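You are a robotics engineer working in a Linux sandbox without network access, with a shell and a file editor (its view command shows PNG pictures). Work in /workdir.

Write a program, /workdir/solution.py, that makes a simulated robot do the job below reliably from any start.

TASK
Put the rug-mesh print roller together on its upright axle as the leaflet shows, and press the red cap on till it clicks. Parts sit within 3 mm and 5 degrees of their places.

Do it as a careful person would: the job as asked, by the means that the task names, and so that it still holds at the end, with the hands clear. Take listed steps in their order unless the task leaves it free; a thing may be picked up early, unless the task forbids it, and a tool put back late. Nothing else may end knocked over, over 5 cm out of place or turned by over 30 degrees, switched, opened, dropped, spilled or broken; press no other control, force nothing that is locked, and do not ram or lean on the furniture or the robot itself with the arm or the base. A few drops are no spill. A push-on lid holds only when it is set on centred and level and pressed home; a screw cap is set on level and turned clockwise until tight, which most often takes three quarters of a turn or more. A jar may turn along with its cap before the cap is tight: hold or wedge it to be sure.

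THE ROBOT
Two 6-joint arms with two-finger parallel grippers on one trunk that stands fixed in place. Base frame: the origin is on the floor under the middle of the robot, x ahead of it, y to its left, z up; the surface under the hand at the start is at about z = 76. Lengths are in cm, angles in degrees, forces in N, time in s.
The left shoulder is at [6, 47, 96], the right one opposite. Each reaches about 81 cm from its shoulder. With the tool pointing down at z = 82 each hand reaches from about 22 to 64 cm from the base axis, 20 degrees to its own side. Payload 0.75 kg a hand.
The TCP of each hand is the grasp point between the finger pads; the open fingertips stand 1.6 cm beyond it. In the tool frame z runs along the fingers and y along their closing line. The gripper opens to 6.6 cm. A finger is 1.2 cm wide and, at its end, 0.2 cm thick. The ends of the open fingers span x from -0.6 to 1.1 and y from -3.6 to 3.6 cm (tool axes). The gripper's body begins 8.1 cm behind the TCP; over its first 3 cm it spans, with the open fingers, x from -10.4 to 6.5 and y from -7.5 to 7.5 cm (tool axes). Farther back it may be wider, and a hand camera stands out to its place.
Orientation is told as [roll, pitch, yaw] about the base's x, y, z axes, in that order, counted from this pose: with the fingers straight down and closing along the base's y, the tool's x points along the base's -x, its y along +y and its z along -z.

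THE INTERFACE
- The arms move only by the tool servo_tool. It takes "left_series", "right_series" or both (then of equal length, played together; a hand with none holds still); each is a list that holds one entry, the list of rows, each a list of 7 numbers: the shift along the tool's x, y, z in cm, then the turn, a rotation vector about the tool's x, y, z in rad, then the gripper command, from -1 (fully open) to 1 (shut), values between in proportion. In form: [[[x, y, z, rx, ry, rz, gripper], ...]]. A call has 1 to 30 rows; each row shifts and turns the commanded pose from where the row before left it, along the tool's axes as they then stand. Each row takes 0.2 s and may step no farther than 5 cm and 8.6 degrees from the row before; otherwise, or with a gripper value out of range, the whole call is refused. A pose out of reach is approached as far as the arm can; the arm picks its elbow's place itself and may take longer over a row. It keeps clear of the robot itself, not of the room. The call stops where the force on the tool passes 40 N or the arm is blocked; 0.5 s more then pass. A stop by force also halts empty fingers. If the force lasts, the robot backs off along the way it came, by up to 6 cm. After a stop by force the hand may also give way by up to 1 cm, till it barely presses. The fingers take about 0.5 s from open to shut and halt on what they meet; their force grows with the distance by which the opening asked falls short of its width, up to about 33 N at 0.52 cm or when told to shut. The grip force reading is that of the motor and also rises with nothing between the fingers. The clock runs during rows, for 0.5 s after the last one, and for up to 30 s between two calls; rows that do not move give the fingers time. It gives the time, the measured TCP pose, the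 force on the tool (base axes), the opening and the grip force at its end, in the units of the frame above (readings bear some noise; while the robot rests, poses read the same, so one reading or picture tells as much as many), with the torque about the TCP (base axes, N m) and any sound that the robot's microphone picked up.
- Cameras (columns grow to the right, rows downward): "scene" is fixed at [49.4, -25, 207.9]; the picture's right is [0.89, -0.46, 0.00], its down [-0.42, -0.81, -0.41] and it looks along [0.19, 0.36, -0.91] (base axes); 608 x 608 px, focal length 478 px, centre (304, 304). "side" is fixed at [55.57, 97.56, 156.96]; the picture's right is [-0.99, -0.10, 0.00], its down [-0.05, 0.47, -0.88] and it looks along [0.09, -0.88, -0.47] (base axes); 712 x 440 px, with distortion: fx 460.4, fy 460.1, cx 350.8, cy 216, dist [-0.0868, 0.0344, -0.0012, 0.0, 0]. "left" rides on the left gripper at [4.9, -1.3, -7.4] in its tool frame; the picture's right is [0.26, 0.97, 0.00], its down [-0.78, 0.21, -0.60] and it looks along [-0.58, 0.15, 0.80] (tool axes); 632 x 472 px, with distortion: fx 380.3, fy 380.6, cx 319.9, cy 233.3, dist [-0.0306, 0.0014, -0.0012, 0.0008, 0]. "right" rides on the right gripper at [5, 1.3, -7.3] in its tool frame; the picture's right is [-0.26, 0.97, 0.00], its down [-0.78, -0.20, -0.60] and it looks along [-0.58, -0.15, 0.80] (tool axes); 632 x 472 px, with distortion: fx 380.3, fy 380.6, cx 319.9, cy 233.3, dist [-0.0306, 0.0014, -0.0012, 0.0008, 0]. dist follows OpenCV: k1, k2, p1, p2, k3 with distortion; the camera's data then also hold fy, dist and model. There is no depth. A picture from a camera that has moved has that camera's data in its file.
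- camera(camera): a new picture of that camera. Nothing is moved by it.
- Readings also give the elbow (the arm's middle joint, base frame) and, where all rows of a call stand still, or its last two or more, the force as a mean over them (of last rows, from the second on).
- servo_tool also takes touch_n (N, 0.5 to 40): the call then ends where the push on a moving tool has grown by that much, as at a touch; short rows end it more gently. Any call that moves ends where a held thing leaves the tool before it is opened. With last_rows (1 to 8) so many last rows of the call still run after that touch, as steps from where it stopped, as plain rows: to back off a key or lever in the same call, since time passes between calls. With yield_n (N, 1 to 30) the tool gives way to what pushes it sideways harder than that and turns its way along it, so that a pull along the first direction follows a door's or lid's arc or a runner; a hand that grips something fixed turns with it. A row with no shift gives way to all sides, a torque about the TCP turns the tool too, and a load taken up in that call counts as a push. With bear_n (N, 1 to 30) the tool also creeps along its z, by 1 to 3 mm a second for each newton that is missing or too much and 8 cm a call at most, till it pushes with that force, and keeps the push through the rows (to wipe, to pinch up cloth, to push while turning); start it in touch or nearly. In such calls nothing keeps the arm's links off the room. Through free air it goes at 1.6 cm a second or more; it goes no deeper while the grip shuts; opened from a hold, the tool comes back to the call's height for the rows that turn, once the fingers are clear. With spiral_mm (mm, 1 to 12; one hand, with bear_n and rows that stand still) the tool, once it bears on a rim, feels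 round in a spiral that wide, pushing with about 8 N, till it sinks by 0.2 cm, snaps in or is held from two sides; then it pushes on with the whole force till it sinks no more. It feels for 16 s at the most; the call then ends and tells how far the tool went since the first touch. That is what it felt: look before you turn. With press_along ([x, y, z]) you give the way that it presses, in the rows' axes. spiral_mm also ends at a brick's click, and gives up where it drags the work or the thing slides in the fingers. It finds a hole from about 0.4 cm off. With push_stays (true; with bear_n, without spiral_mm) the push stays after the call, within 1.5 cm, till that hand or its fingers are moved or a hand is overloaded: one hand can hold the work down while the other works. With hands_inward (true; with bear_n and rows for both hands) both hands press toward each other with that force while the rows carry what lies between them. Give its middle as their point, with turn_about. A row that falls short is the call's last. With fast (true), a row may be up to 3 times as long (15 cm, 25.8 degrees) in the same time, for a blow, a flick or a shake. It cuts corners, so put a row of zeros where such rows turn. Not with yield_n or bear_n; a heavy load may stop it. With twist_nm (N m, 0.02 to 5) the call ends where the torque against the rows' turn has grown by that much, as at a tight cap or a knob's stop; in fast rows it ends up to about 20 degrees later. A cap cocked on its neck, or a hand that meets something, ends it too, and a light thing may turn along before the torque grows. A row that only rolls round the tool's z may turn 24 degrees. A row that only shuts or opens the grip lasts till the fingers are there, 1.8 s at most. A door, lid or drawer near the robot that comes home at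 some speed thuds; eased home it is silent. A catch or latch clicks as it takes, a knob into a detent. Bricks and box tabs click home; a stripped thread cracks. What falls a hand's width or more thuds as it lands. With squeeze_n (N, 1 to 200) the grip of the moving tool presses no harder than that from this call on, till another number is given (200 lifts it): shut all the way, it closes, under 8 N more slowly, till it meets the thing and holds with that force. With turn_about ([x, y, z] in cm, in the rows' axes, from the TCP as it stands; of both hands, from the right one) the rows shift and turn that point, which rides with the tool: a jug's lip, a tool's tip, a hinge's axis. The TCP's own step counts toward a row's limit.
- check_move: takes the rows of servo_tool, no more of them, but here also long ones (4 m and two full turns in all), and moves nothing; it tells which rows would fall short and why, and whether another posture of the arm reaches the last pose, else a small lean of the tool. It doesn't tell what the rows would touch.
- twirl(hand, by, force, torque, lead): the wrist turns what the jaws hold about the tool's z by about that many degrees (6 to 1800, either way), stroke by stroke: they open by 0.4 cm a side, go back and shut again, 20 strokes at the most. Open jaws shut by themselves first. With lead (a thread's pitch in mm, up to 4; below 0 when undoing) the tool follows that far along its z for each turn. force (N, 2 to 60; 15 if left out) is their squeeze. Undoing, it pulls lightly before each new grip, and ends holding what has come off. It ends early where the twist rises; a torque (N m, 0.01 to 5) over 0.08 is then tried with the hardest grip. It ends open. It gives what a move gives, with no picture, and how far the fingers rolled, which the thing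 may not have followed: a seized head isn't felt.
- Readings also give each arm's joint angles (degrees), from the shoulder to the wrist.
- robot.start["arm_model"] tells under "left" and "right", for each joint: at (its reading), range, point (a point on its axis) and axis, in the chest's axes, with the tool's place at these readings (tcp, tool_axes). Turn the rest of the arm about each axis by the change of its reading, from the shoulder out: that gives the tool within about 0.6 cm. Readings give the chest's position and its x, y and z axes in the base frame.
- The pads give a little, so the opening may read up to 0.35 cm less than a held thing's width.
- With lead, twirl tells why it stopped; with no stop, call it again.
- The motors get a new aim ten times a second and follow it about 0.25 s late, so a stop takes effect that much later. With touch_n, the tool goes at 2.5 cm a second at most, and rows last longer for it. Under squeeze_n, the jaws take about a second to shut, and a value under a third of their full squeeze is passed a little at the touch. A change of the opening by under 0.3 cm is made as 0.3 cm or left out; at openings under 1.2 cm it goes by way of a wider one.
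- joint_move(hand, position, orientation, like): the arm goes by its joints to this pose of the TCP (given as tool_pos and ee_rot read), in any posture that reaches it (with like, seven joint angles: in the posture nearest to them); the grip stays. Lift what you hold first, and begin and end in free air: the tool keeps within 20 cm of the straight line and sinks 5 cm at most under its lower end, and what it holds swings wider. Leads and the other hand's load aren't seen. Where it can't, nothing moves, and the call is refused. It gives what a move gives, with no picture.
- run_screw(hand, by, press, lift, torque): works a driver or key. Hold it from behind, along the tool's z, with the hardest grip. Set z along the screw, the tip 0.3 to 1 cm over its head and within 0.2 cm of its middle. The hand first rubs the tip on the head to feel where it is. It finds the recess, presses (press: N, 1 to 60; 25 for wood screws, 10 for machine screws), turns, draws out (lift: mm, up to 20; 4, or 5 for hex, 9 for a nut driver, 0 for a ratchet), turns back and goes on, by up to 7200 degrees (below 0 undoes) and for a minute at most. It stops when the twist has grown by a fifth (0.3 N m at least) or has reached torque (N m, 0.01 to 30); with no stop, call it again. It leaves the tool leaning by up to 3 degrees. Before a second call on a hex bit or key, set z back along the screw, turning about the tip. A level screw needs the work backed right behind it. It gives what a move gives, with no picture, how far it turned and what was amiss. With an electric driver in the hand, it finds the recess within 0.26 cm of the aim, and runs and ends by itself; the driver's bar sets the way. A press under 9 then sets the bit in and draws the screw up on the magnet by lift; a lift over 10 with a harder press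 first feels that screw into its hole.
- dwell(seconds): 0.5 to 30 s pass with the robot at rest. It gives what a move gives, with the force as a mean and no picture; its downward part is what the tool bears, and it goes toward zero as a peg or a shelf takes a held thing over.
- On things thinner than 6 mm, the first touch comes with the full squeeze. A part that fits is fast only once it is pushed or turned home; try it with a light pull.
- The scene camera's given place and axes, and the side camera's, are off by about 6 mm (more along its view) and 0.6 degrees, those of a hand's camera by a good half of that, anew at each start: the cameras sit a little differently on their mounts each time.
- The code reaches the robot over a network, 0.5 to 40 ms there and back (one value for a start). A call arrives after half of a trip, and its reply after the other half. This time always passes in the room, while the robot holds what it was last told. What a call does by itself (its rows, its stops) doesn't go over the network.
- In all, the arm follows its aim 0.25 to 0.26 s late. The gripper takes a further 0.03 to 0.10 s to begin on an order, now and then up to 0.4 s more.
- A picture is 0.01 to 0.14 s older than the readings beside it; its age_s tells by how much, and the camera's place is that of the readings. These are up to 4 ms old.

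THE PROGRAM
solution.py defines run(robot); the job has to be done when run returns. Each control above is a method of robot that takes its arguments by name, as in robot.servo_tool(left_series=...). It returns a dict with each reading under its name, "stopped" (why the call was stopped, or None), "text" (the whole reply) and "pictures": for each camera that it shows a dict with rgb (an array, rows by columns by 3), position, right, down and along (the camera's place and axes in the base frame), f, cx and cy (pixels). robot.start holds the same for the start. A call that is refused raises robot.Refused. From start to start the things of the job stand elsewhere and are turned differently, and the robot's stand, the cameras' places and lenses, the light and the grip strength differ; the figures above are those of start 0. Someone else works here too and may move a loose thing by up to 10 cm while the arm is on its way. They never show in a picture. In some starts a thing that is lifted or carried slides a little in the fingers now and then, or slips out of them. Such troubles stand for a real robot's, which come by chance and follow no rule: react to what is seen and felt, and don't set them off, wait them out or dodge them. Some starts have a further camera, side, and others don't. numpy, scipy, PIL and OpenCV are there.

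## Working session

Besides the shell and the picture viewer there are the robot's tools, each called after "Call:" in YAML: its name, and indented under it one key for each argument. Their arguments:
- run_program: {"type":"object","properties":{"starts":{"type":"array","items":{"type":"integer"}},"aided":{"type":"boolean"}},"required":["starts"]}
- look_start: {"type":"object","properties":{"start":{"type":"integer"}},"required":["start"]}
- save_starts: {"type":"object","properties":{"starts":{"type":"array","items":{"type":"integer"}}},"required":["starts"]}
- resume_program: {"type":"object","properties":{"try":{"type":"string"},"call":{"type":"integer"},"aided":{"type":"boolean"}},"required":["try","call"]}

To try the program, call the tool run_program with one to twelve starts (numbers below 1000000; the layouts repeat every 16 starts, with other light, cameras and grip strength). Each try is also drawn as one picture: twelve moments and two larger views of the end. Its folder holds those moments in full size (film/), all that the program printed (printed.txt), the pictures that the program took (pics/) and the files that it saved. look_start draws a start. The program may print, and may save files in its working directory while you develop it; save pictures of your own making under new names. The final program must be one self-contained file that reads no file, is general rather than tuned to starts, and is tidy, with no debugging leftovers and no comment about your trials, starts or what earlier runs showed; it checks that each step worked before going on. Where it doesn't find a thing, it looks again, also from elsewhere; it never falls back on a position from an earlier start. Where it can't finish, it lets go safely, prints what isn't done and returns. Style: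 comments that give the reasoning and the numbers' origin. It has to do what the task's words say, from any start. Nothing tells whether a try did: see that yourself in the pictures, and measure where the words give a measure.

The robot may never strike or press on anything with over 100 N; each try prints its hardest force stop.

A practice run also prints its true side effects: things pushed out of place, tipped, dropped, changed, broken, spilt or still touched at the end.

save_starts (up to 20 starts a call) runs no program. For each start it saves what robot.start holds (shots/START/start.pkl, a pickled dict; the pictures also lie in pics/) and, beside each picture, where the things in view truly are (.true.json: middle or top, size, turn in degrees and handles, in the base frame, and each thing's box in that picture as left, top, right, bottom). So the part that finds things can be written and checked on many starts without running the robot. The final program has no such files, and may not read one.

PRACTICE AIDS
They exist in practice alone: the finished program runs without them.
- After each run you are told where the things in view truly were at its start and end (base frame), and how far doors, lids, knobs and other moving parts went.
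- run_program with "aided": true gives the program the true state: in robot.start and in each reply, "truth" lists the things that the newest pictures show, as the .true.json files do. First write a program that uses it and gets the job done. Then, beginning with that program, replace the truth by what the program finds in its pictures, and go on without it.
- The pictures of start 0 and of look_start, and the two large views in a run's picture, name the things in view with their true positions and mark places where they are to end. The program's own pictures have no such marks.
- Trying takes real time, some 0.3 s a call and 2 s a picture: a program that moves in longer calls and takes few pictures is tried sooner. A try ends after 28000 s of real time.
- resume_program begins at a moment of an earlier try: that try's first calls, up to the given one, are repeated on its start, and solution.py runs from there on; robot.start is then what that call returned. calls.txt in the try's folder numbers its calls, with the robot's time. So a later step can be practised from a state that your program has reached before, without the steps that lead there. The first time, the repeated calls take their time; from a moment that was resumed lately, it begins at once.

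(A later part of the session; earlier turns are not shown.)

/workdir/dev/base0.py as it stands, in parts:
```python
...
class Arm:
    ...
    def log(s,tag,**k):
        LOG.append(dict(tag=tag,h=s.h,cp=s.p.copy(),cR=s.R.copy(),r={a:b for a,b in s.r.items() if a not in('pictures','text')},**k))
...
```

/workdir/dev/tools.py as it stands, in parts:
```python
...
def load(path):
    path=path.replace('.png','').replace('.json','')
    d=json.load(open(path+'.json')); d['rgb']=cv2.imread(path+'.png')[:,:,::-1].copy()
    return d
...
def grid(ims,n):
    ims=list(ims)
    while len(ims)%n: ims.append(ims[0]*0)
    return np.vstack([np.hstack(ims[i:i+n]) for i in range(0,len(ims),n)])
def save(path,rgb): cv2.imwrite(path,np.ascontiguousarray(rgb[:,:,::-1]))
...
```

View /workdir/tmp/a.png

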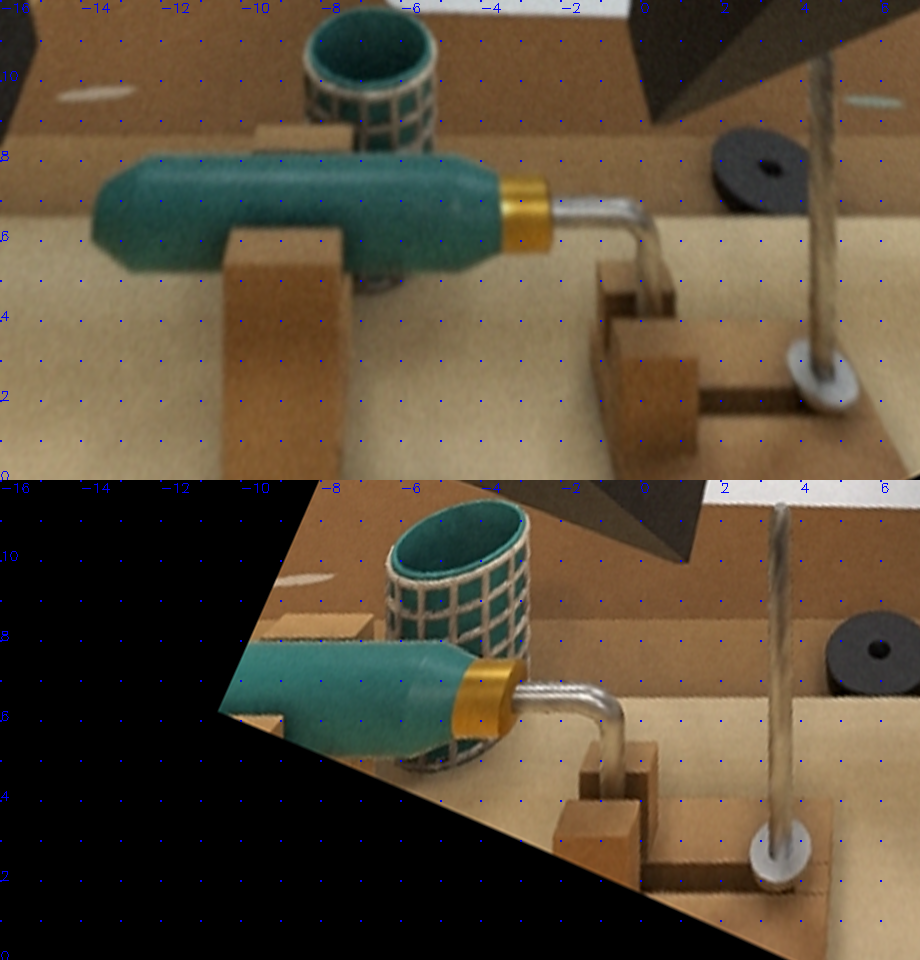

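```bash
cd /workdir; ls; ls dev runs; wc -l dev/*.py; cat dev/base0.py dev/kin0.py
```

```text
dev
pics
runs
shots
solution.py
start0
tmp
dev:
base0.py
exp1.py
exp2.py
exp3.py
exp4.py
gt.py
kfit.py
kin0.py
tools.py

runs:
002_start0
003_start3
003_start6
004_start0
005_start9
006_start1
006_start10
006_start12
006_start13
006_start14
006_start15
006_start2
006_start4
006_start5
006_start7
006_start8
   43 dev/base0.py
   19 dev/exp1.py
   32 dev/exp2.py
   11 dev/exp3.py
   38 dev/exp4.py
   76 dev/gt.py
   33 dev/kfit.py
   21 dev/kin0.py
   61 dev/tools.py
  334 total
import numpy as np, pickle, os, sys, time
from scipy.spatial.transform import Rotation as Rot
R0=np.diag([-1.,1,-1])
SH={'left':np.array([6,47,96.]),'right':np.array([6,-47,96.])}
def Rof(e): return Rot.from_euler('xyz',e,degrees=True).as_matrix()@R0
def eof(R): return Rot.from_matrix(R@R0).as_euler('xyz',degrees=True)
def ori(yaw,lean,roll=0): return Rof([roll,-lean,yaw])
def radial(h,p): d=np.array(p[:2])-SH[h][:2]; return np.degrees(np.arctan2(d[1],d[0]))
LOG=[]
class Arm:
    def __init__(s,robot,h):
        s.robot=robot; s.h=h; s.r=robot.start; s.p=np.array(s.r[h+'_tool_pos']); s.R=Rof(s.r[h+'_ee_rot']); s.g=-1
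    def pos(s): return np.array(s.r[s.h+'_tool_pos'])
    def rot(s): return Rof(s.r[s.h+'_ee_rot'])
    def log(s,tag,**k):
        LOG.append(dict(tag=tag,h=s.h,cp=s.p.copy(),cR=s.R.copy(),r={a:b for a,b in s.r.items() if a not in('pictures','text')},**k))
    def show(s,tag):
        r=s.r;h=s.h
        print(tag,h,r['time_s'],'cmd',s.p.round(2),'d',(s.pos()-s.p).round(2),'dr',np.degrees(Rot.from_matrix(s.R.T@s.rot()).as_rotvec()).round(1),'F',r[h+'_contact_force'],'q',r[h+'_joint angles'],r[h+'_finger_gap'],r['stopped'])
    def rows(s,p,R=None,step=3.,turn=7.,n=None):
        p=np.array(p,float); R=s.R if R is None else R
        w=Rot.from_matrix(s.R.T@R).as_rotvec()
        n=n or max(1,int(np.ceil(max(np.linalg.norm(p-s.p)/step,np.degrees(np.linalg.norm(w))/turn))))
        d=(p-s.p)/n; out=[]; dR=Rot.from_rotvec(w/n).as_matrix()
        for i in range(n):
            out.append([*map(float,s.R.T@d),*map(float,w/n),float(s.g)]); s.R=s.R@dR
        s.p=p
        return out
    def play(s,rows,**k):
        for i in range(0,len(rows),30):
            s.r=s.robot.servo_tool(**{s.h+'_series':[rows[i:i+30]]},**k)
            if s.r['stopped']: print('STOP',s.r['stopped']); break
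        s.log('move')
    def still(s,n=1): return [[0,0,0,0,0,0,float(s.g)]]*n
    def move(s,p,R=None,wait=1,step=3.,**k): s.play(s.rows(p,R,step)+s.still(wait),**k)
    def via(s,p,R,z=99):
        rows=s.rows([*s.p[:2],max(s.p[2],z)])+s.rows([p[0],p[1],max(p[2],z)],R)+s.rows(p)+s.still(1); s.play(rows)
    def pic(s,tag='',cam=None):
        r=s.robot.camera(camera=cam or s.h); p=r['pictures'][cam or s.h]
        s.log('pic',name=tag,cam=cam or s.h,pic=p,truth=r.get('truth')); return p
def dump(robot):
    pickle.dump(dict(log=LOG,start=robot.start),open('log.pkl','wb'))
def thing(r,name): return [t for t in r['truth'] if t['name']==name]
class Kin:
    def __init__(s,start,h):
        m=start['arm_model'][h]; s.m=m; s.at=np.array(m['at']); s.pt=np.array(m['point'])+np.array([0,0,96.]); s.ax=np.array(m['axis'])
        s.tcp=np.array(m['tcp'])+[0,0,96.]; s.R=np.array(m['tool_axes']).T; s.J=[0,1,3,4,5,6]
    def fk(s,q,jac=False):
        R=np.eye(3); t=np.zeros(3); A=[];P=[]
        for i in s.J:
            a=s.ax[i]/np.linalg.norm(s.ax[i]); A.append(R@a); P.append(R@s.pt[i]+t)
            r=Rot.from_rotvec(a*np.radians(q[i]-s.at[i])).as_matrix()
            t=t+R@(s.pt[i]-r@s.pt[i]); R=R@r
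        p=R@s.tcp+t; Rt=R@s.R
        if jac: return p,Rt,np.array([np.r_[np.cross(a,p-c),a] for a,c in zip(A,P)]).T
        return p,Rt
    def ik(s,p,R,q):
        q=np.array(q,float)
        for it in range(20):
            pp,RR,J=s.fk(q,True)
            e=np.r_[p-pp,Rot.from_matrix(R@RR.T).as_rotvec()]
            d=np.degrees(np.linalg.solve(J,e)); q[s.J]+=np.clip(d,-10,10)
            if abs(d).max()<1e-4: break
        return q
```

```bash
cd /workdir; cat dev/exp4.py dev/tools.py dev/gt.py dev/kfit.py
```

```text
def aim(h,T,yaw,lean,D):
    R=ori(yaw,lean); s=1 if h=='left' else -1
    cam=np.array([4.9,-1.3*s,-7.4]); d=np.array([-.39,.1*s,.92]); d/=np.linalg.norm(d)
    return np.array(T)-R@(cam+D*d),R
def wrist(h,p,R): return np.linalg.norm(p-20*R[:,2]-SH[h])
def survey(h,b):
    s=1 if h=='left' else -1; out=[]
    ax=np.array([b[0]+2.5,b[1]+3.6,83])
    for dx,dy,yaw,lean,D in [(0,16,0,-5,33),(0,12,-45,-15,29),(0,6,-55,5,38),(0,10,-95,5,34),(-2,0,-5,20,33)]:
        out.append(aim(h,[b[0]+dx,b[1]+s*dy,77],s*yaw,lean,D))
    return out
def run(robot):
    A={h:Arm(robot,h) for h in SH}
    b=np.array(thing(robot.start,'roller project board')[0]['centre']); ax=np.array([b[0]+2.5,b[1]+3.6,87.3])
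    parts=[t for t in robot.start['truth'] if t['name'] in('roller end disc','wooden roller core','mesh roller sleeve','red axle cap')]
    for h,sg in (('right',-1),('left',1)):
        A[h].move([26,sg*38,103],ori(-sg*25,0),step=4.5,wait=0)
    A['left'].pic('scene','scene')
    main=min(SH,key=lambda h:np.linalg.norm((ax-SH[h])[:2]))
    for h,sg in (('left',1),('right',-1)):
        a=A[h]
        for p,R in survey(h,b):
            if wrist(h,p,R)>59.5: print('far',h,p); continue
            a.move(p,R,step=4.5); a.pic('survey')
        if h==main:
            for dy,lean,D in ((-25,15,21),(25,15,21),(0,22,17)):
                p,R=aim(h,ax-[0,0,3],radial(h,ax)+dy,lean,D); a.move(p,R,step=4.5); a.pic('axle')
        for t in parts:
            c=np.array(t['centre'])
            if min(SH,key=lambda h:np.linalg.norm((c-SH[h])[:2]))!=h: continue
            p,R=aim(h,c,radial(h,c),5,23.5); 
            a.move(p,R,step=4.5); a.pic('part '+t['name'])
        a.move([26,sg*38,103],ori(-sg*25,0),step=4.5,wait=0)
    for e in LOG:
        if 'pic' in e:
            import cv2
            e['pic']=dict(e['pic'])
    dump(robot)
import json,cv2,numpy as np,pickle,glob,os
from scipy.spatial.transform import Rotation as Rot
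def load(path):
    path=path.replace('.png','').replace('.json','')
    d=json.load(open(path+'.json')); d['rgb']=cv2.imread(path+'.png')[:,:,::-1].copy()
    return d
def KD(d):
    return np.array([[d['f'],0,d['cx']],[0,d.get('fy',d['f']),d['cy']],[0,0,1.]]),np.array(d.get('dist',[0]*5),float)
def pose(d):
    R=np.array([d['right'],d['down'],d['along']],float).T
    u,s,v=np.linalg.svd(R); return u@v,np.array(d['position'],float)
def proj(d,P,Rp=None):
    R,p=Rp or pose(d); K,D=KD(d)
    c=(np.atleast_2d(P)-p)@R
    uv=cv2.projectPoints(c.astype(float),np.zeros(3),np.zeros(3),K,D)[0][:,0]
    uv[c[:,2]<1]=-1e4
    return uv
def grid(ims,n):
    ims=list(ims)
    while len(ims)%n: ims.append(ims[0]*0)
    return np.vstack([np.hstack(ims[i:i+n]) for i in range(0,len(ims),n)])
def save(path,rgb): cv2.imwrite(path,np.ascontiguousarray(rgb[:,:,::-1]))
def seg(a,b,n=200): return np.linspace(a,b,n)
def circ(c,r,n=60):
    t=np.linspace(0,2*np.pi,n); return np.array(c)+r*np.c_[np.cos(t),np.sin(t),0*t]
def draw(im,uv,col=(255,0,255),s=1):
    for u,v in uv:
        u=int(round((u+.5)*s-.5));v=int(round((v+.5)*s-.5))
        if 0<=u<im.shape[1] and 0<=v<im.shape[0]: im[v,u]=col
R0=np.diag([-1.,1,-1])
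def Rof(e): return Rot.from_euler('xyz',e,degrees=True).as_matrix()@R0
class Kin:
    def __init__(s,start,h):
        m=start['arm_model'][h]; s.m=m; s.at=np.array(m['at']); s.pt=np.array(m['point'])+np.array([0,0,96.]); s.ax=np.array(m['axis'])
        s.tcp=np.array(m['tcp'])+[0,0,96.]; s.R=np.array(m['tool_axes']).T; s.J=[0,1,3,4,5,6]
    def fk(s,q,jac=False):
        R=np.eye(3); t=np.zeros(3); A=[];P=[]
        for i in s.J:
            a=s.ax[i]/np.linalg.norm(s.ax[i]); A.append(R@a); P.append(R@s.pt[i]+t)
            r=Rot.from_rotvec(a*np.radians(q[i]-s.at[i])).as_matrix()
            t=t+R@(s.pt[i]-r@s.pt[i]); R=R@r
        p=R@s.tcp+t; Rt=R@s.R
        if jac: return p,Rt,np.array([np.r_[np.cross(a,p-c),a] for a,c in zip(A,P)]).T
        return p,Rt
    def ik(s,p,R,q):
        q=np.array(q,float)
        for it in range(20):
            pp,RR,J=s.fk(q,True)
            e=np.r_[p-pp,Rot.from_matrix(R@RR.T).as_rotvec()]
            d=np.degrees(np.linalg.solve(J,e)); q[s.J]+=np.clip(d,-10,10)
            if abs(d).max()<1e-4: break
        return q
def plot(series,path,W=1500,h=150):
    im=np.full((h*len(series),W,3),255,np.uint8); cols=[(0,0,200),(200,0,0),(0,140,0),(150,0,150)]
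    for i,(name,ys) in enumerate(series):
        lo=min(np.min(y) for y in ys);hi=max(np.max(y) for y in ys)+1e-6
        for c,y in zip(cols,ys):
            pts=np.c_[np.linspace(5,W-5,len(y)),i*h+h-8-(np.array(y)-lo)/(hi-lo)*(h-25)].astype(np.int32)
            cv2.polylines(im,[pts],False,c,1,cv2.LINE_AA)
        cv2.putText(im,'%s  %.2f..%.2f'%(name,lo,hi),(5,i*h+13),0,.45,(0,0,0),1); im[i*h]=150
    save(path,im)
import sys; sys.path.insert(0,'/workdir/dev')
from tools import *
from scipy.ndimage import map_coordinates, gaussian_filter1d
def fproj(d,P,R,p):
    c=(P-p)@R; z=np.maximum(c[:,2],1e-3); x=c[:,0]/z;y=c[:,1]/z; r2=x*x+y*y
    k1,k2,p1,p2,k3=d.get('dist',[0]*5); f=1+k1*r2+k2*r2*r2
    uv=np.c_[d['f']*(x*f+2*p1*x*y+p2*(r2+2*x*x))+d['cx'],d.get('fy',d['f'])*(y*f+p1*(r2+2*y*y)+2*p2*x*y)+d['cy']]
    uv[(c[:,2]<1)|(r2>2)]=-1e4
    return uv
def polyedges(C,sp,sign):
    P=[];N=[];C=np.array(C,float);m=C.mean(0)
    for i in range(len(C)):
        a,b=C[i],C[(i+1)%len(C)];L=np.linalg.norm(b-a);n=int(L/sp); t=(b-a)/L; o=np.cross(t,[0,0,1.]); o*=np.sign(o@(a-m))
        P.append(seg(a+t*.5,b-t*.5,n));N.append(np.tile(o*sign,(n,1)))
    return np.vstack(P),np.vstack(N)
def circedges(c,r,n,sign):
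    t=np.arange(n)*2*np.pi/n;o=np.c_[np.cos(t),np.sin(t),0*t]; return np.array(c)+r*o,o*sign
def model(truth):
    b=np.array([t for t in truth if t['name']=='roller project board'][0]['centre']);b[2]=0
    o=b-[41.5,5,0]
    E=[polyedges(np.array([[32.5,-19,76.9],[50.5,-19,76.9],[50.5,29,76.9],[32.5,29,76.9]])+o,.5,1),
       polyedges(np.array([[95.6, -19.2, 76.0], [95.6, 31.2, 76.0], [55.0, 31.25, 76.0], [55.0, -19.2, 76.0]])+o,1,-1),
       polyedges(np.array([[62.0, 15.9, 76.1], [63.1, -2.3, 76.1], [87.3, -1.3, 76.1], [87.0, 16.9, 76.1]])+o,1,1)]
    return np.vstack([e[0] for e in E]),np.vstack([e[1] for e in E])
def fit(d,P,N,R=None,p=None,coarse=True,prior=1.,rngs=[12,8,5,3,2,2]):
    # N points to the darker side
    if R is None: R,p=pose(d)
    p0=p.copy()
    g=np.log(cv2.GaussianBlur(d['rgb'][:,:,1].astype(np.float32),(0,0),.8)+20)
    dark=cv2.dilate((cv2.GaussianBlur(d['rgb'][:,:,0],(0,0),2)<75).astype(np.uint8),np.ones((9,9)))>0
    g=cv2.GaussianBlur(d['rgb'][:,:,1].astype(np.float32),(0,0),.8)
    H,W=g.shape
    def geo(R,p):
        uv=fproj(d,P,R,p); T=np.cross(N,[0,0,1.]); t=fproj(d,P+.05*T,R,p)-uv; t/=np.linalg.norm(t,axis=1)[:,None]+1e-9
        n=np.c_[t[:,1],-t[:,0]]; n*=np.sign((n*(fproj(d,P+.05*N,R,p)-uv)).sum(1))[:,None]
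        ok=(uv[:,0]>3)&(uv[:,0]<W-4)&(uv[:,1]>3)&(uv[:,1]<H-4)
        ok[ok]&=~dark[uv[ok,1].astype(int),uv[ok,0].astype(int)]
        return uv,n,ok
    if coarse:
        gb=cv2.GaussianBlur(g,(0,0),2.5); gx=cv2.Sobel(gb,-1,1,0)/8*~dark;gy=cv2.Sobel(gb,-1,0,1)/8*~dark
        best=(-1e9,)
        for rz in np.radians([-4,-2,0,2,4]):
          for rx in np.radians(np.arange(-7,7.1,.7)):
            for ry in np.radians(np.arange(-7,7.1,.7)):
                RR=R@Rot.from_rotvec([rx,ry,rz]).as_matrix()
                if best[0]==-1e9: _,n0,_=geo(R,p)
                uv=fproj(d,P,RR,p); ok=(uv[:,0]>3)&(uv[:,0]<W-4)&(uv[:,1]>3)&(uv[:,1]<H-4); u=uv[ok].round().astype(int)
                s=np.clip(-(gx[u[:,1],u[:,0]]*n0[ok,0]+gy[u[:,1],u[:,0]]*n0[ok,1]),-2,2).sum()
                if s>best[0]: best=(s,RR)
        R=best[1]
    for rng in rngs:
        uv,n,ok=geo(R,p); s=np.arange(-rng-1,rng+1.01,.5)
        q=uv[ok,None]+s[None,:,None]*n[ok,None]; pr=map_coordinates(g,[q[...,1],q[...,0]],order=1,mode='nearest')
        dr=pr[:,:-2]-pr[:,2:]; k=dr[:,1:-1].argmax(1)+1; i=np.arange(len(k)); a,b,c=dr[i,k-1],dr[i,k],dr[i,k+1]
        off=s[k+1]+.5*np.clip(.5*(a-c)/np.minimum(a-2*b+c,-1e-6),-1,1); w0=(b>2.)*1.
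        tgt=uv[ok]+off[:,None]*n[ok]; Pk=P[ok];nk=n[ok]
        for it in range(4):
            def res(x): return ((fproj(d,Pk,R@Rot.from_rotvec(x[:3]).as_matrix(),p+x[3:])-tgt)*nk).sum(1)
            r=res(np.zeros(6)); J=np.array([(res(np.eye(6)[j]*1e-4)-r)/1e-4 for j in range(6)]).T
            w=w0/(1+(r/(rng/4))**2)**2
            A=J.T@(J*w[:,None]); bb=-J.T@(w*r); A[3:,3:]+=np.eye(3)*prior; bb[3:]+=(p0-p)*prior
            x=np.linalg.solve(A+1e-6*np.eye(6),bb); R=R@Rot.from_rotvec(x[:3]).as_matrix(); p=p+x[3:]
    return R,p,np.sqrt((w*r*r).sum()/w.sum()),w.sum()/len(w),A
if __name__=='__main__':
    np.set_printoptions(linewidth=200,suppress=True,precision=2)
    for run in sys.argv[1:]:
        L=pickle.load(open(run+'/log.pkl','rb')); P,N=model(L['start']['truth']); out=[]
        for e in L['log']:
            if e['tag']!='pic' or e['cam'] not in('left','right'): continue
            d=e['pic']; R0_,p0=pose(d); R,p,rms,fr,A=fit(d,P,N); h=e['cam']
            Rt=Rof(e['r'][h+'_ee_rot']); tcp=np.array(e['r'][h+'_tool_pos'])
            dR=R@R0_.T; tc=p+dR@(tcp-p0)
            w=np.degrees(Rot.from_matrix(dR).as_rotvec())
            print(h[0],'rot tool',Rt.T@w,'base',w,'tcp off base',tc-tcp,'tool',Rt.T@(tc-tcp),'rms %.2f %.2f'%(rms,fr),'sd',np.sqrt(np.diag(np.linalg.inv(A))[3:]).max().round(2))
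            out.append((R,p,rms,fr,A))
        pickle.dump(out,open(run+'/gt.pkl','wb'))
import sys; sys.path.insert(0,'/workdir/dev')
from gt import *
from scipy.optimize import least_squares
np.set_printoptions(linewidth=200,suppress=True,precision=2)
def torques(k,q):
    p,R,J=k.fk(q,True)
    return J[2]/50.     # vertical lever of TCP for each joint
def predict(k,e,x):
    h=e['cam']; q=np.array(e['r'][h+'_joint angles']); Rc,pc=pose(e['pic'])
    p0,R0_=k.fk(q); q2=q.copy(); q2[k.J]+=x[:6]+x[12:18]*torques(k,q)+x[18:24]*(q[k.J]-[50,25,80,0,60,0])/50
    p1,R1=k.fk(q2); dR=Rot.from_rotvec(np.radians(x[24:27])).as_matrix(); s=k.pt[1]; p1=s+dR@(p1-s)+x[27:30]; R1=dR@R1
    D=R1@R0_.T
    return D@Rc@Rot.from_rotvec(np.radians(x[6:9])).as_matrix(), p1+D@(pc-p0)+R1@x[9:12]
for run in sys.argv[1:]:
    L=pickle.load(open(run+'/log.pkl','rb')); G=pickle.load(open(run+'/gt.pkl','rb')); E=[e for e in L['log'] if e['tag']=='pic' and e['cam'] in('left','right')]
    P,N=model(L['start']['truth'])
    for h in ('left','right'):
        k=Kin(L['start'],h); idx=[i for i,e in enumerate(E) if e['cam']==h]
        def res(x,sd,full=False):
            o=[]
            for i in idx:
                R,p=predict(k,E[i],x); Rg,pg,_,_,A=G[i]
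                d=np.r_[Rot.from_matrix(Rg.T@R).as_rotvec(),p-pg]
                o.append(d if full else np.linalg.cholesky(A+1e-6*np.eye(6)).T@d/4)
            return np.array(o) if full else np.r_[np.ravel(o),x/sd]
        for rep in range(2):
          for name,sd in [('offsets',np.r_[[3]*6,[.5]*3,[.4]*3,[1e-4]*18]),('sag',np.r_[[3]*6,[.5]*3,[.4]*3,[2]*6,[1e-4]*12]),('gain',np.r_[[3]*6,[.5]*3,[.4]*3,[2]*6,[1]*6,[1e-4]*6]),('base',np.r_[[3]*6,[.5]*3,[.4]*3,[2]*6,[1e-4]*6,[.5]*6])]:
            s=least_squares(res,np.zeros(30),args=(sd,),loss='cauchy',x_scale=sd); d=res(s.x,sd,True)
            if rep: print(h,name,'cost %.1f'%s.cost,s.x[sd>1e-3],'\n      med',np.median(abs(np.degrees(d[:,:3])),0),np.median(abs(d[:,3:]),0),'max',abs(np.degrees(d[:,:3])).max(0),abs(d[:,3:]).max(0))
          if rep==0:
            for i in idx:
                R,p=predict(k,E[i],s.x); G[i]=fit(E[i]['pic'],P,N,R,p,False,rngs=[4,3,2,2])
    pickle.dump(G,open(run+'/gt.pkl','wb'))
```

View /workdir/start0/pics/000_scene.png

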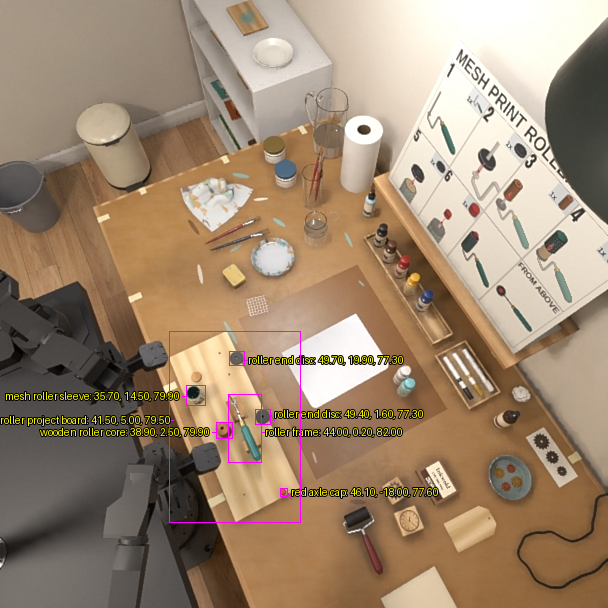

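```bash
cd /workdir; ls tmp | head -80; cat > /tmp/a.py <<'E'
import sys; sys.path.insert(0,'/workdir/dev')
from tools import *
L=pickle.load(open('runs/006_start4/log.pkl','rb'))
E=[e for e in L['log'] if e['tag']=='pic' and e['cam']!='scene']
print([(e['cam'],e['name']) for e in E])
save('tmp/g.png',cv2.resize(grid([e['pic']['rgb'] for e in E],4),None,fx=.7,fy=.7,interpolation=cv2.INTER_AREA))
E
python /tmp/a.py
```

```text
a.png
b.png
leaf.png
left0.png
left1.png
ov.py
right0.png
right1.png
sc0.png
sc1.png
t1.py
t2.py
t3.py
t4.py
t5.py
t6.py
t7.py
[('left', 'survey'), ('left', 'survey'), ('left', 'survey'), ('left', 'survey'), ('left', 'part roller end disc'), ('left', 'part mesh roller sleeve'), ('left', 'part roller end disc'), ('right', 'survey'), ('right', 'survey'), ('right', 'survey'), ('right', 'survey'), ('right', 'survey'), ('right', 'axle'), ('right', 'axle'), ('right', 'axle'), ('right', 'part wooden roller core'), ('right', 'part red axle cap')]
```

View /workdir/tmp/g.png

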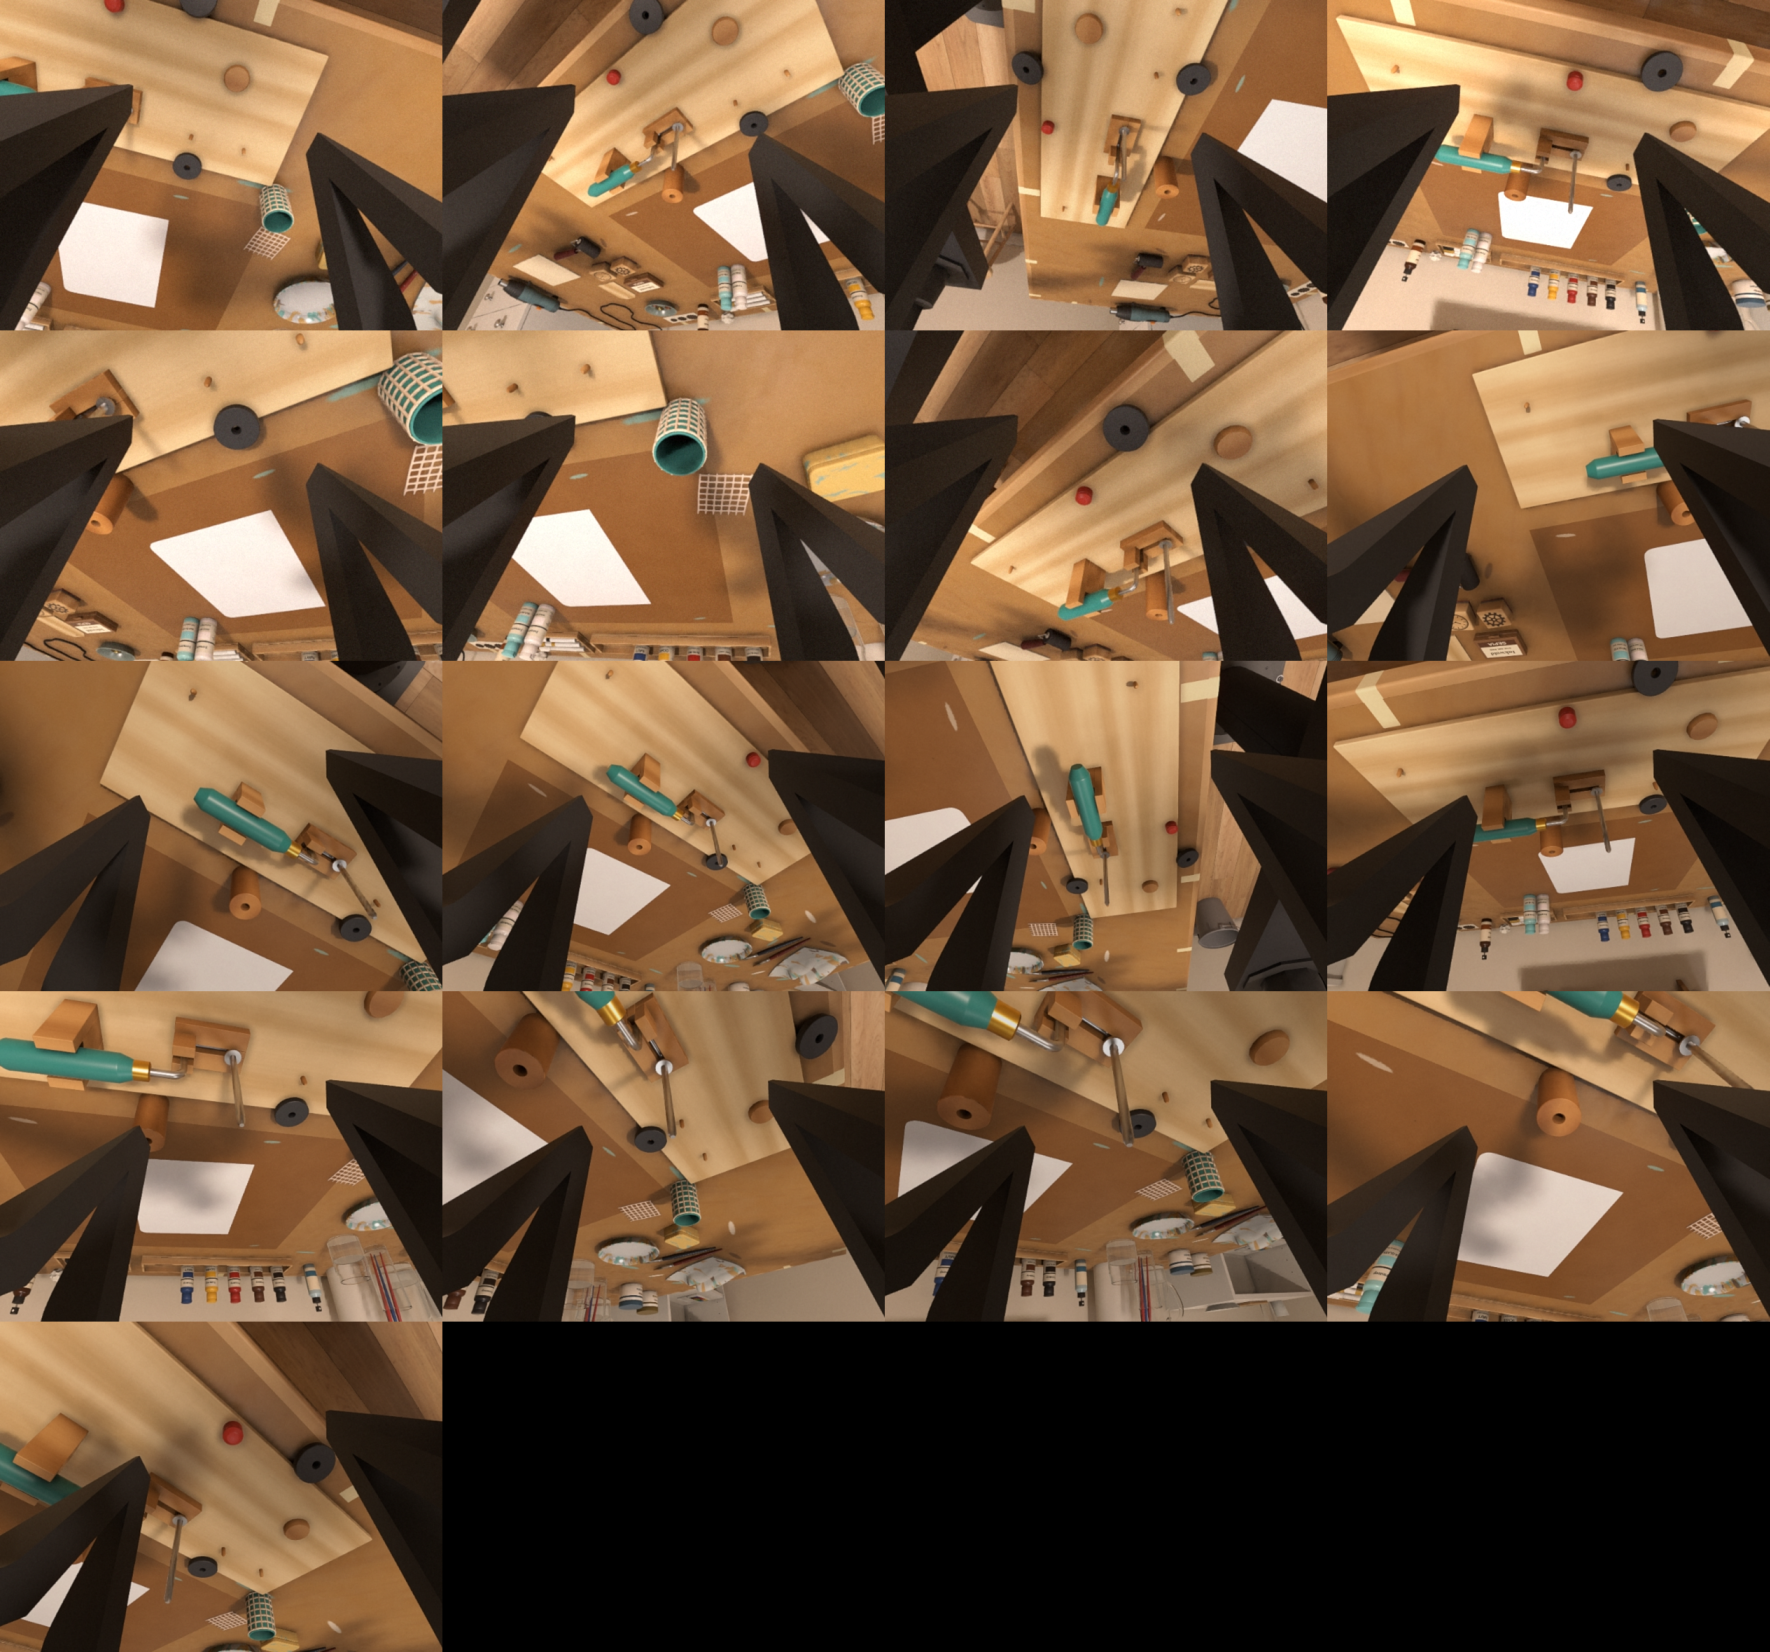

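View /workdir/tmp/leaf.png

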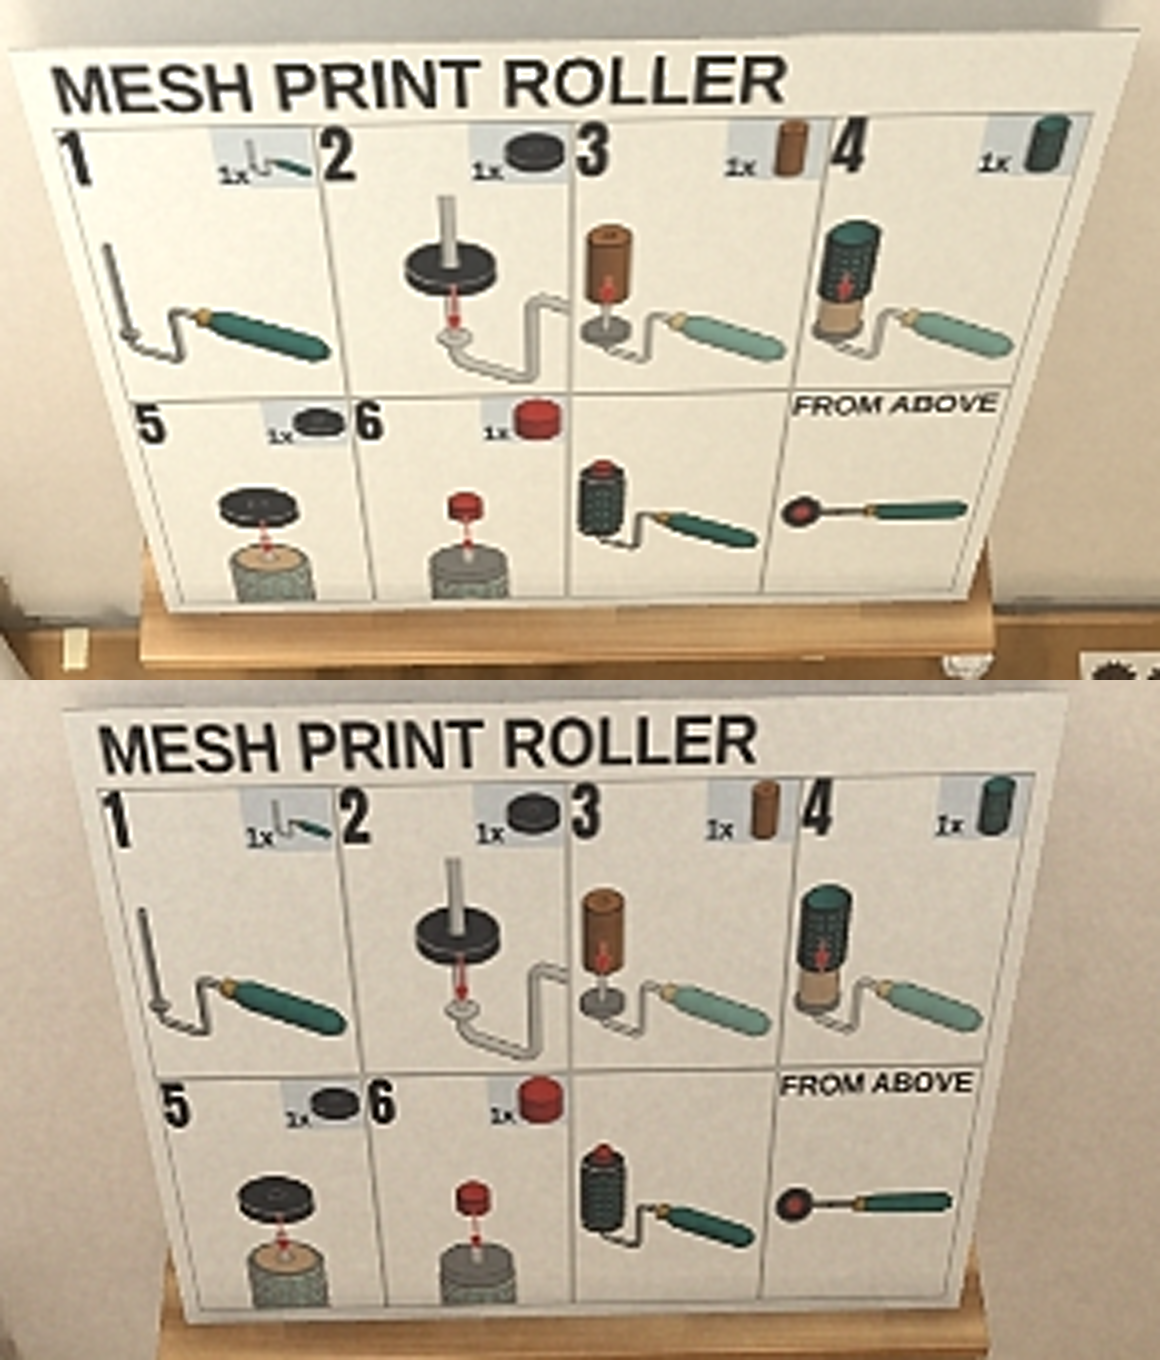

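```bash
cd /workdir; cat > /tmp/a.py <<'E'
import pickle,numpy as np,json
for s in range(16):
    T=json.load(open(f'shots/{s}/pics/000_scene.true.json'))
    T=T if isinstance(T,list) else T.get('things',T)
    b=[t for t in T if t['name']=='roller project board'][0]
    print(s,b['centre'][:2],end=' | ')
    for t in T:
        if t['name'] in('roller end disc','wooden roller core','mesh roller sleeve','red axle cap'):
            print(t['name'].split()[-1],np.round(np.array(t['centre'])-[*b['centre'][:2],76],1).tolist(),t.get('tilt',''),end='; ')
    print()
E
python /tmp/a.py
```

```text
0 [41.5, 5.0] | disc [8.2, 14.9, 1.3] 0; core [-2.6, -2.5, 3.9] 0; sleeve [-5.8, 9.5, 3.9] 0; disc [7.9, -3.4, 1.3] 0; cap [4.6, -23.0, 1.6] 0; 
1 [41.5, 5.0] | disc [3.9, 7.7, 1.3] 0; core [-8.8, -8.4, 3.9] 0; sleeve [-11.3, 11.2, 3.4] 14; disc [-1.9, -23.6, 1.3] 0; cap [5.7, -17.9, 1.6] 0; 
2 [41.5, -5.0] | disc [7.4, -0.8, 1.3] 0; core [-6.3, -8.0, 3.9] 0; sleeve [6.9, 26.3, 3.4] 14; disc [-6.7, -0.8, 1.3] 0; cap [-8.9, 18.2, 1.6] 0; 
3 [41.5, -5.0] | disc [-6.0, 20.2, 1.3] 0; core [-1.6, 9.2, 3.9] 0; sleeve [-4.7, -6.7, 3.9] 0; disc [-4.1, 1.2, 1.3] 0; cap [-7.4, -14.7, 1.6] 0; 
4 [41.5, -5.0] | disc [8.9, 11.9, 1.3] 0; core [10.7, -3.6, 3.0] 0; sleeve [10.8, 25.0, 3.0] 0; disc [-10.7, 9.0, 0.9] 15; cap [-7.9, 0.9, 1.6] 0; 
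5 [41.5, 5.0] | disc [11.0, 13.0, 0.4] 0; core [4.0, 8.8, 3.9] 0; sleeve [-5.6, 8.2, 3.9] 0; disc [9.3, -1.7, 1.2] 25; cap [-7.3, -15.9, 1.6] 0; 
6 [36.5, 0.0] | disc [11.0, 6.0, 0.4] 0; core [-1.2, 11.7, 3.9] 0; sleeve [8.2, -7.7, 3.9] 0; disc [-5.7, 5.9, 1.3] 0; cap [-7.2, -18.4, 1.6] 0; 
7 [41.5, 0.0] | disc [-9.6, 3.1, 1.1] 22; core [-7.6, -6.3, 3.9] 0; sleeve [14.1, -10.1, 2.0] 90; disc [-5.6, 9.2, 1.3] 0; cap [0.9, -17.1, 1.6] 0; 
8 [41.5, -5.0] | disc [7.8, 13.0, 1.3] 0; core [-2.1, 7.5, 3.9] 0; sleeve [5.4, 22.2, 3.9] 0; disc [-9.5, 3.4, 1.1] 23; cap [-2.5, -7.3, 1.6] 0; 
9 [41.5, 5.0] | disc [8.6, 14.6, 1.3] 0; core [-5.9, 4.0, 3.9] 0; sleeve [-1.2, 12.9, 3.9] 0; disc [7.6, -11.3, 1.3] 0; cap [0.8, -25.9, 0.7] 0; 
10 [36.5, 0.0] | disc [-2.5, -20.1, 1.3] 0; core [8.3, 4.0, 3.9] 0; sleeve [-6.9, -14.0, 3.9] 0; disc [-10.3, -4.1, 0.9] 16; cap [-1.1, 2.2, 1.6] 0; 
11 [41.5, 5.0] | disc [-10.1, 14.4, 1.0] 17; core [-1.7, -1.0, 3.9] 0; sleeve [-8.2, -14.7, 3.9] 0; disc [-3.3, 8.3, 1.3] 0; cap [-10.5, -20.8, 0.7] 0; 
12 [46.5, 10.0] | disc [-10.9, 7.0, 0.9] 14; core [7.8, 4.5, 3.9] 0; sleeve [-7.8, -2.5, 3.9] 0; disc [-8.0, -25.4, 0.9] 16; cap [-10.6, -9.0, 0.7] 0; 
13 [36.5, 0.0] | disc [1.9, -20.3, 1.3] 0; core [15.2, 9.2, 1.7] 90; sleeve [7.1, -7.4, 3.9] 0; disc [-6.7, 0.2, 1.3] 0; cap [7.4, 3.9, 1.6] 0; 
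14 [41.5, -5.0] | disc [-10.7, 20.2, 0.9] 15; core [-1.7, -8.3, 3.9] 0; sleeve [7.2, 22.7, 3.9] 0; disc [-3.3, 2.8, 1.3] 0; cap [-10.4, -4.6, 0.8] 86; 
15 [36.5, 0.0] | disc [10.1, -9.8, 1.0] 18; core [15.3, 13.2, 1.7] 90; sleeve [-7.7, 8.7, 3.9] 0; disc [-2.7, 0.8, 1.3] 0; cap [-1.6, 6.0, 1.6] 0; 
```

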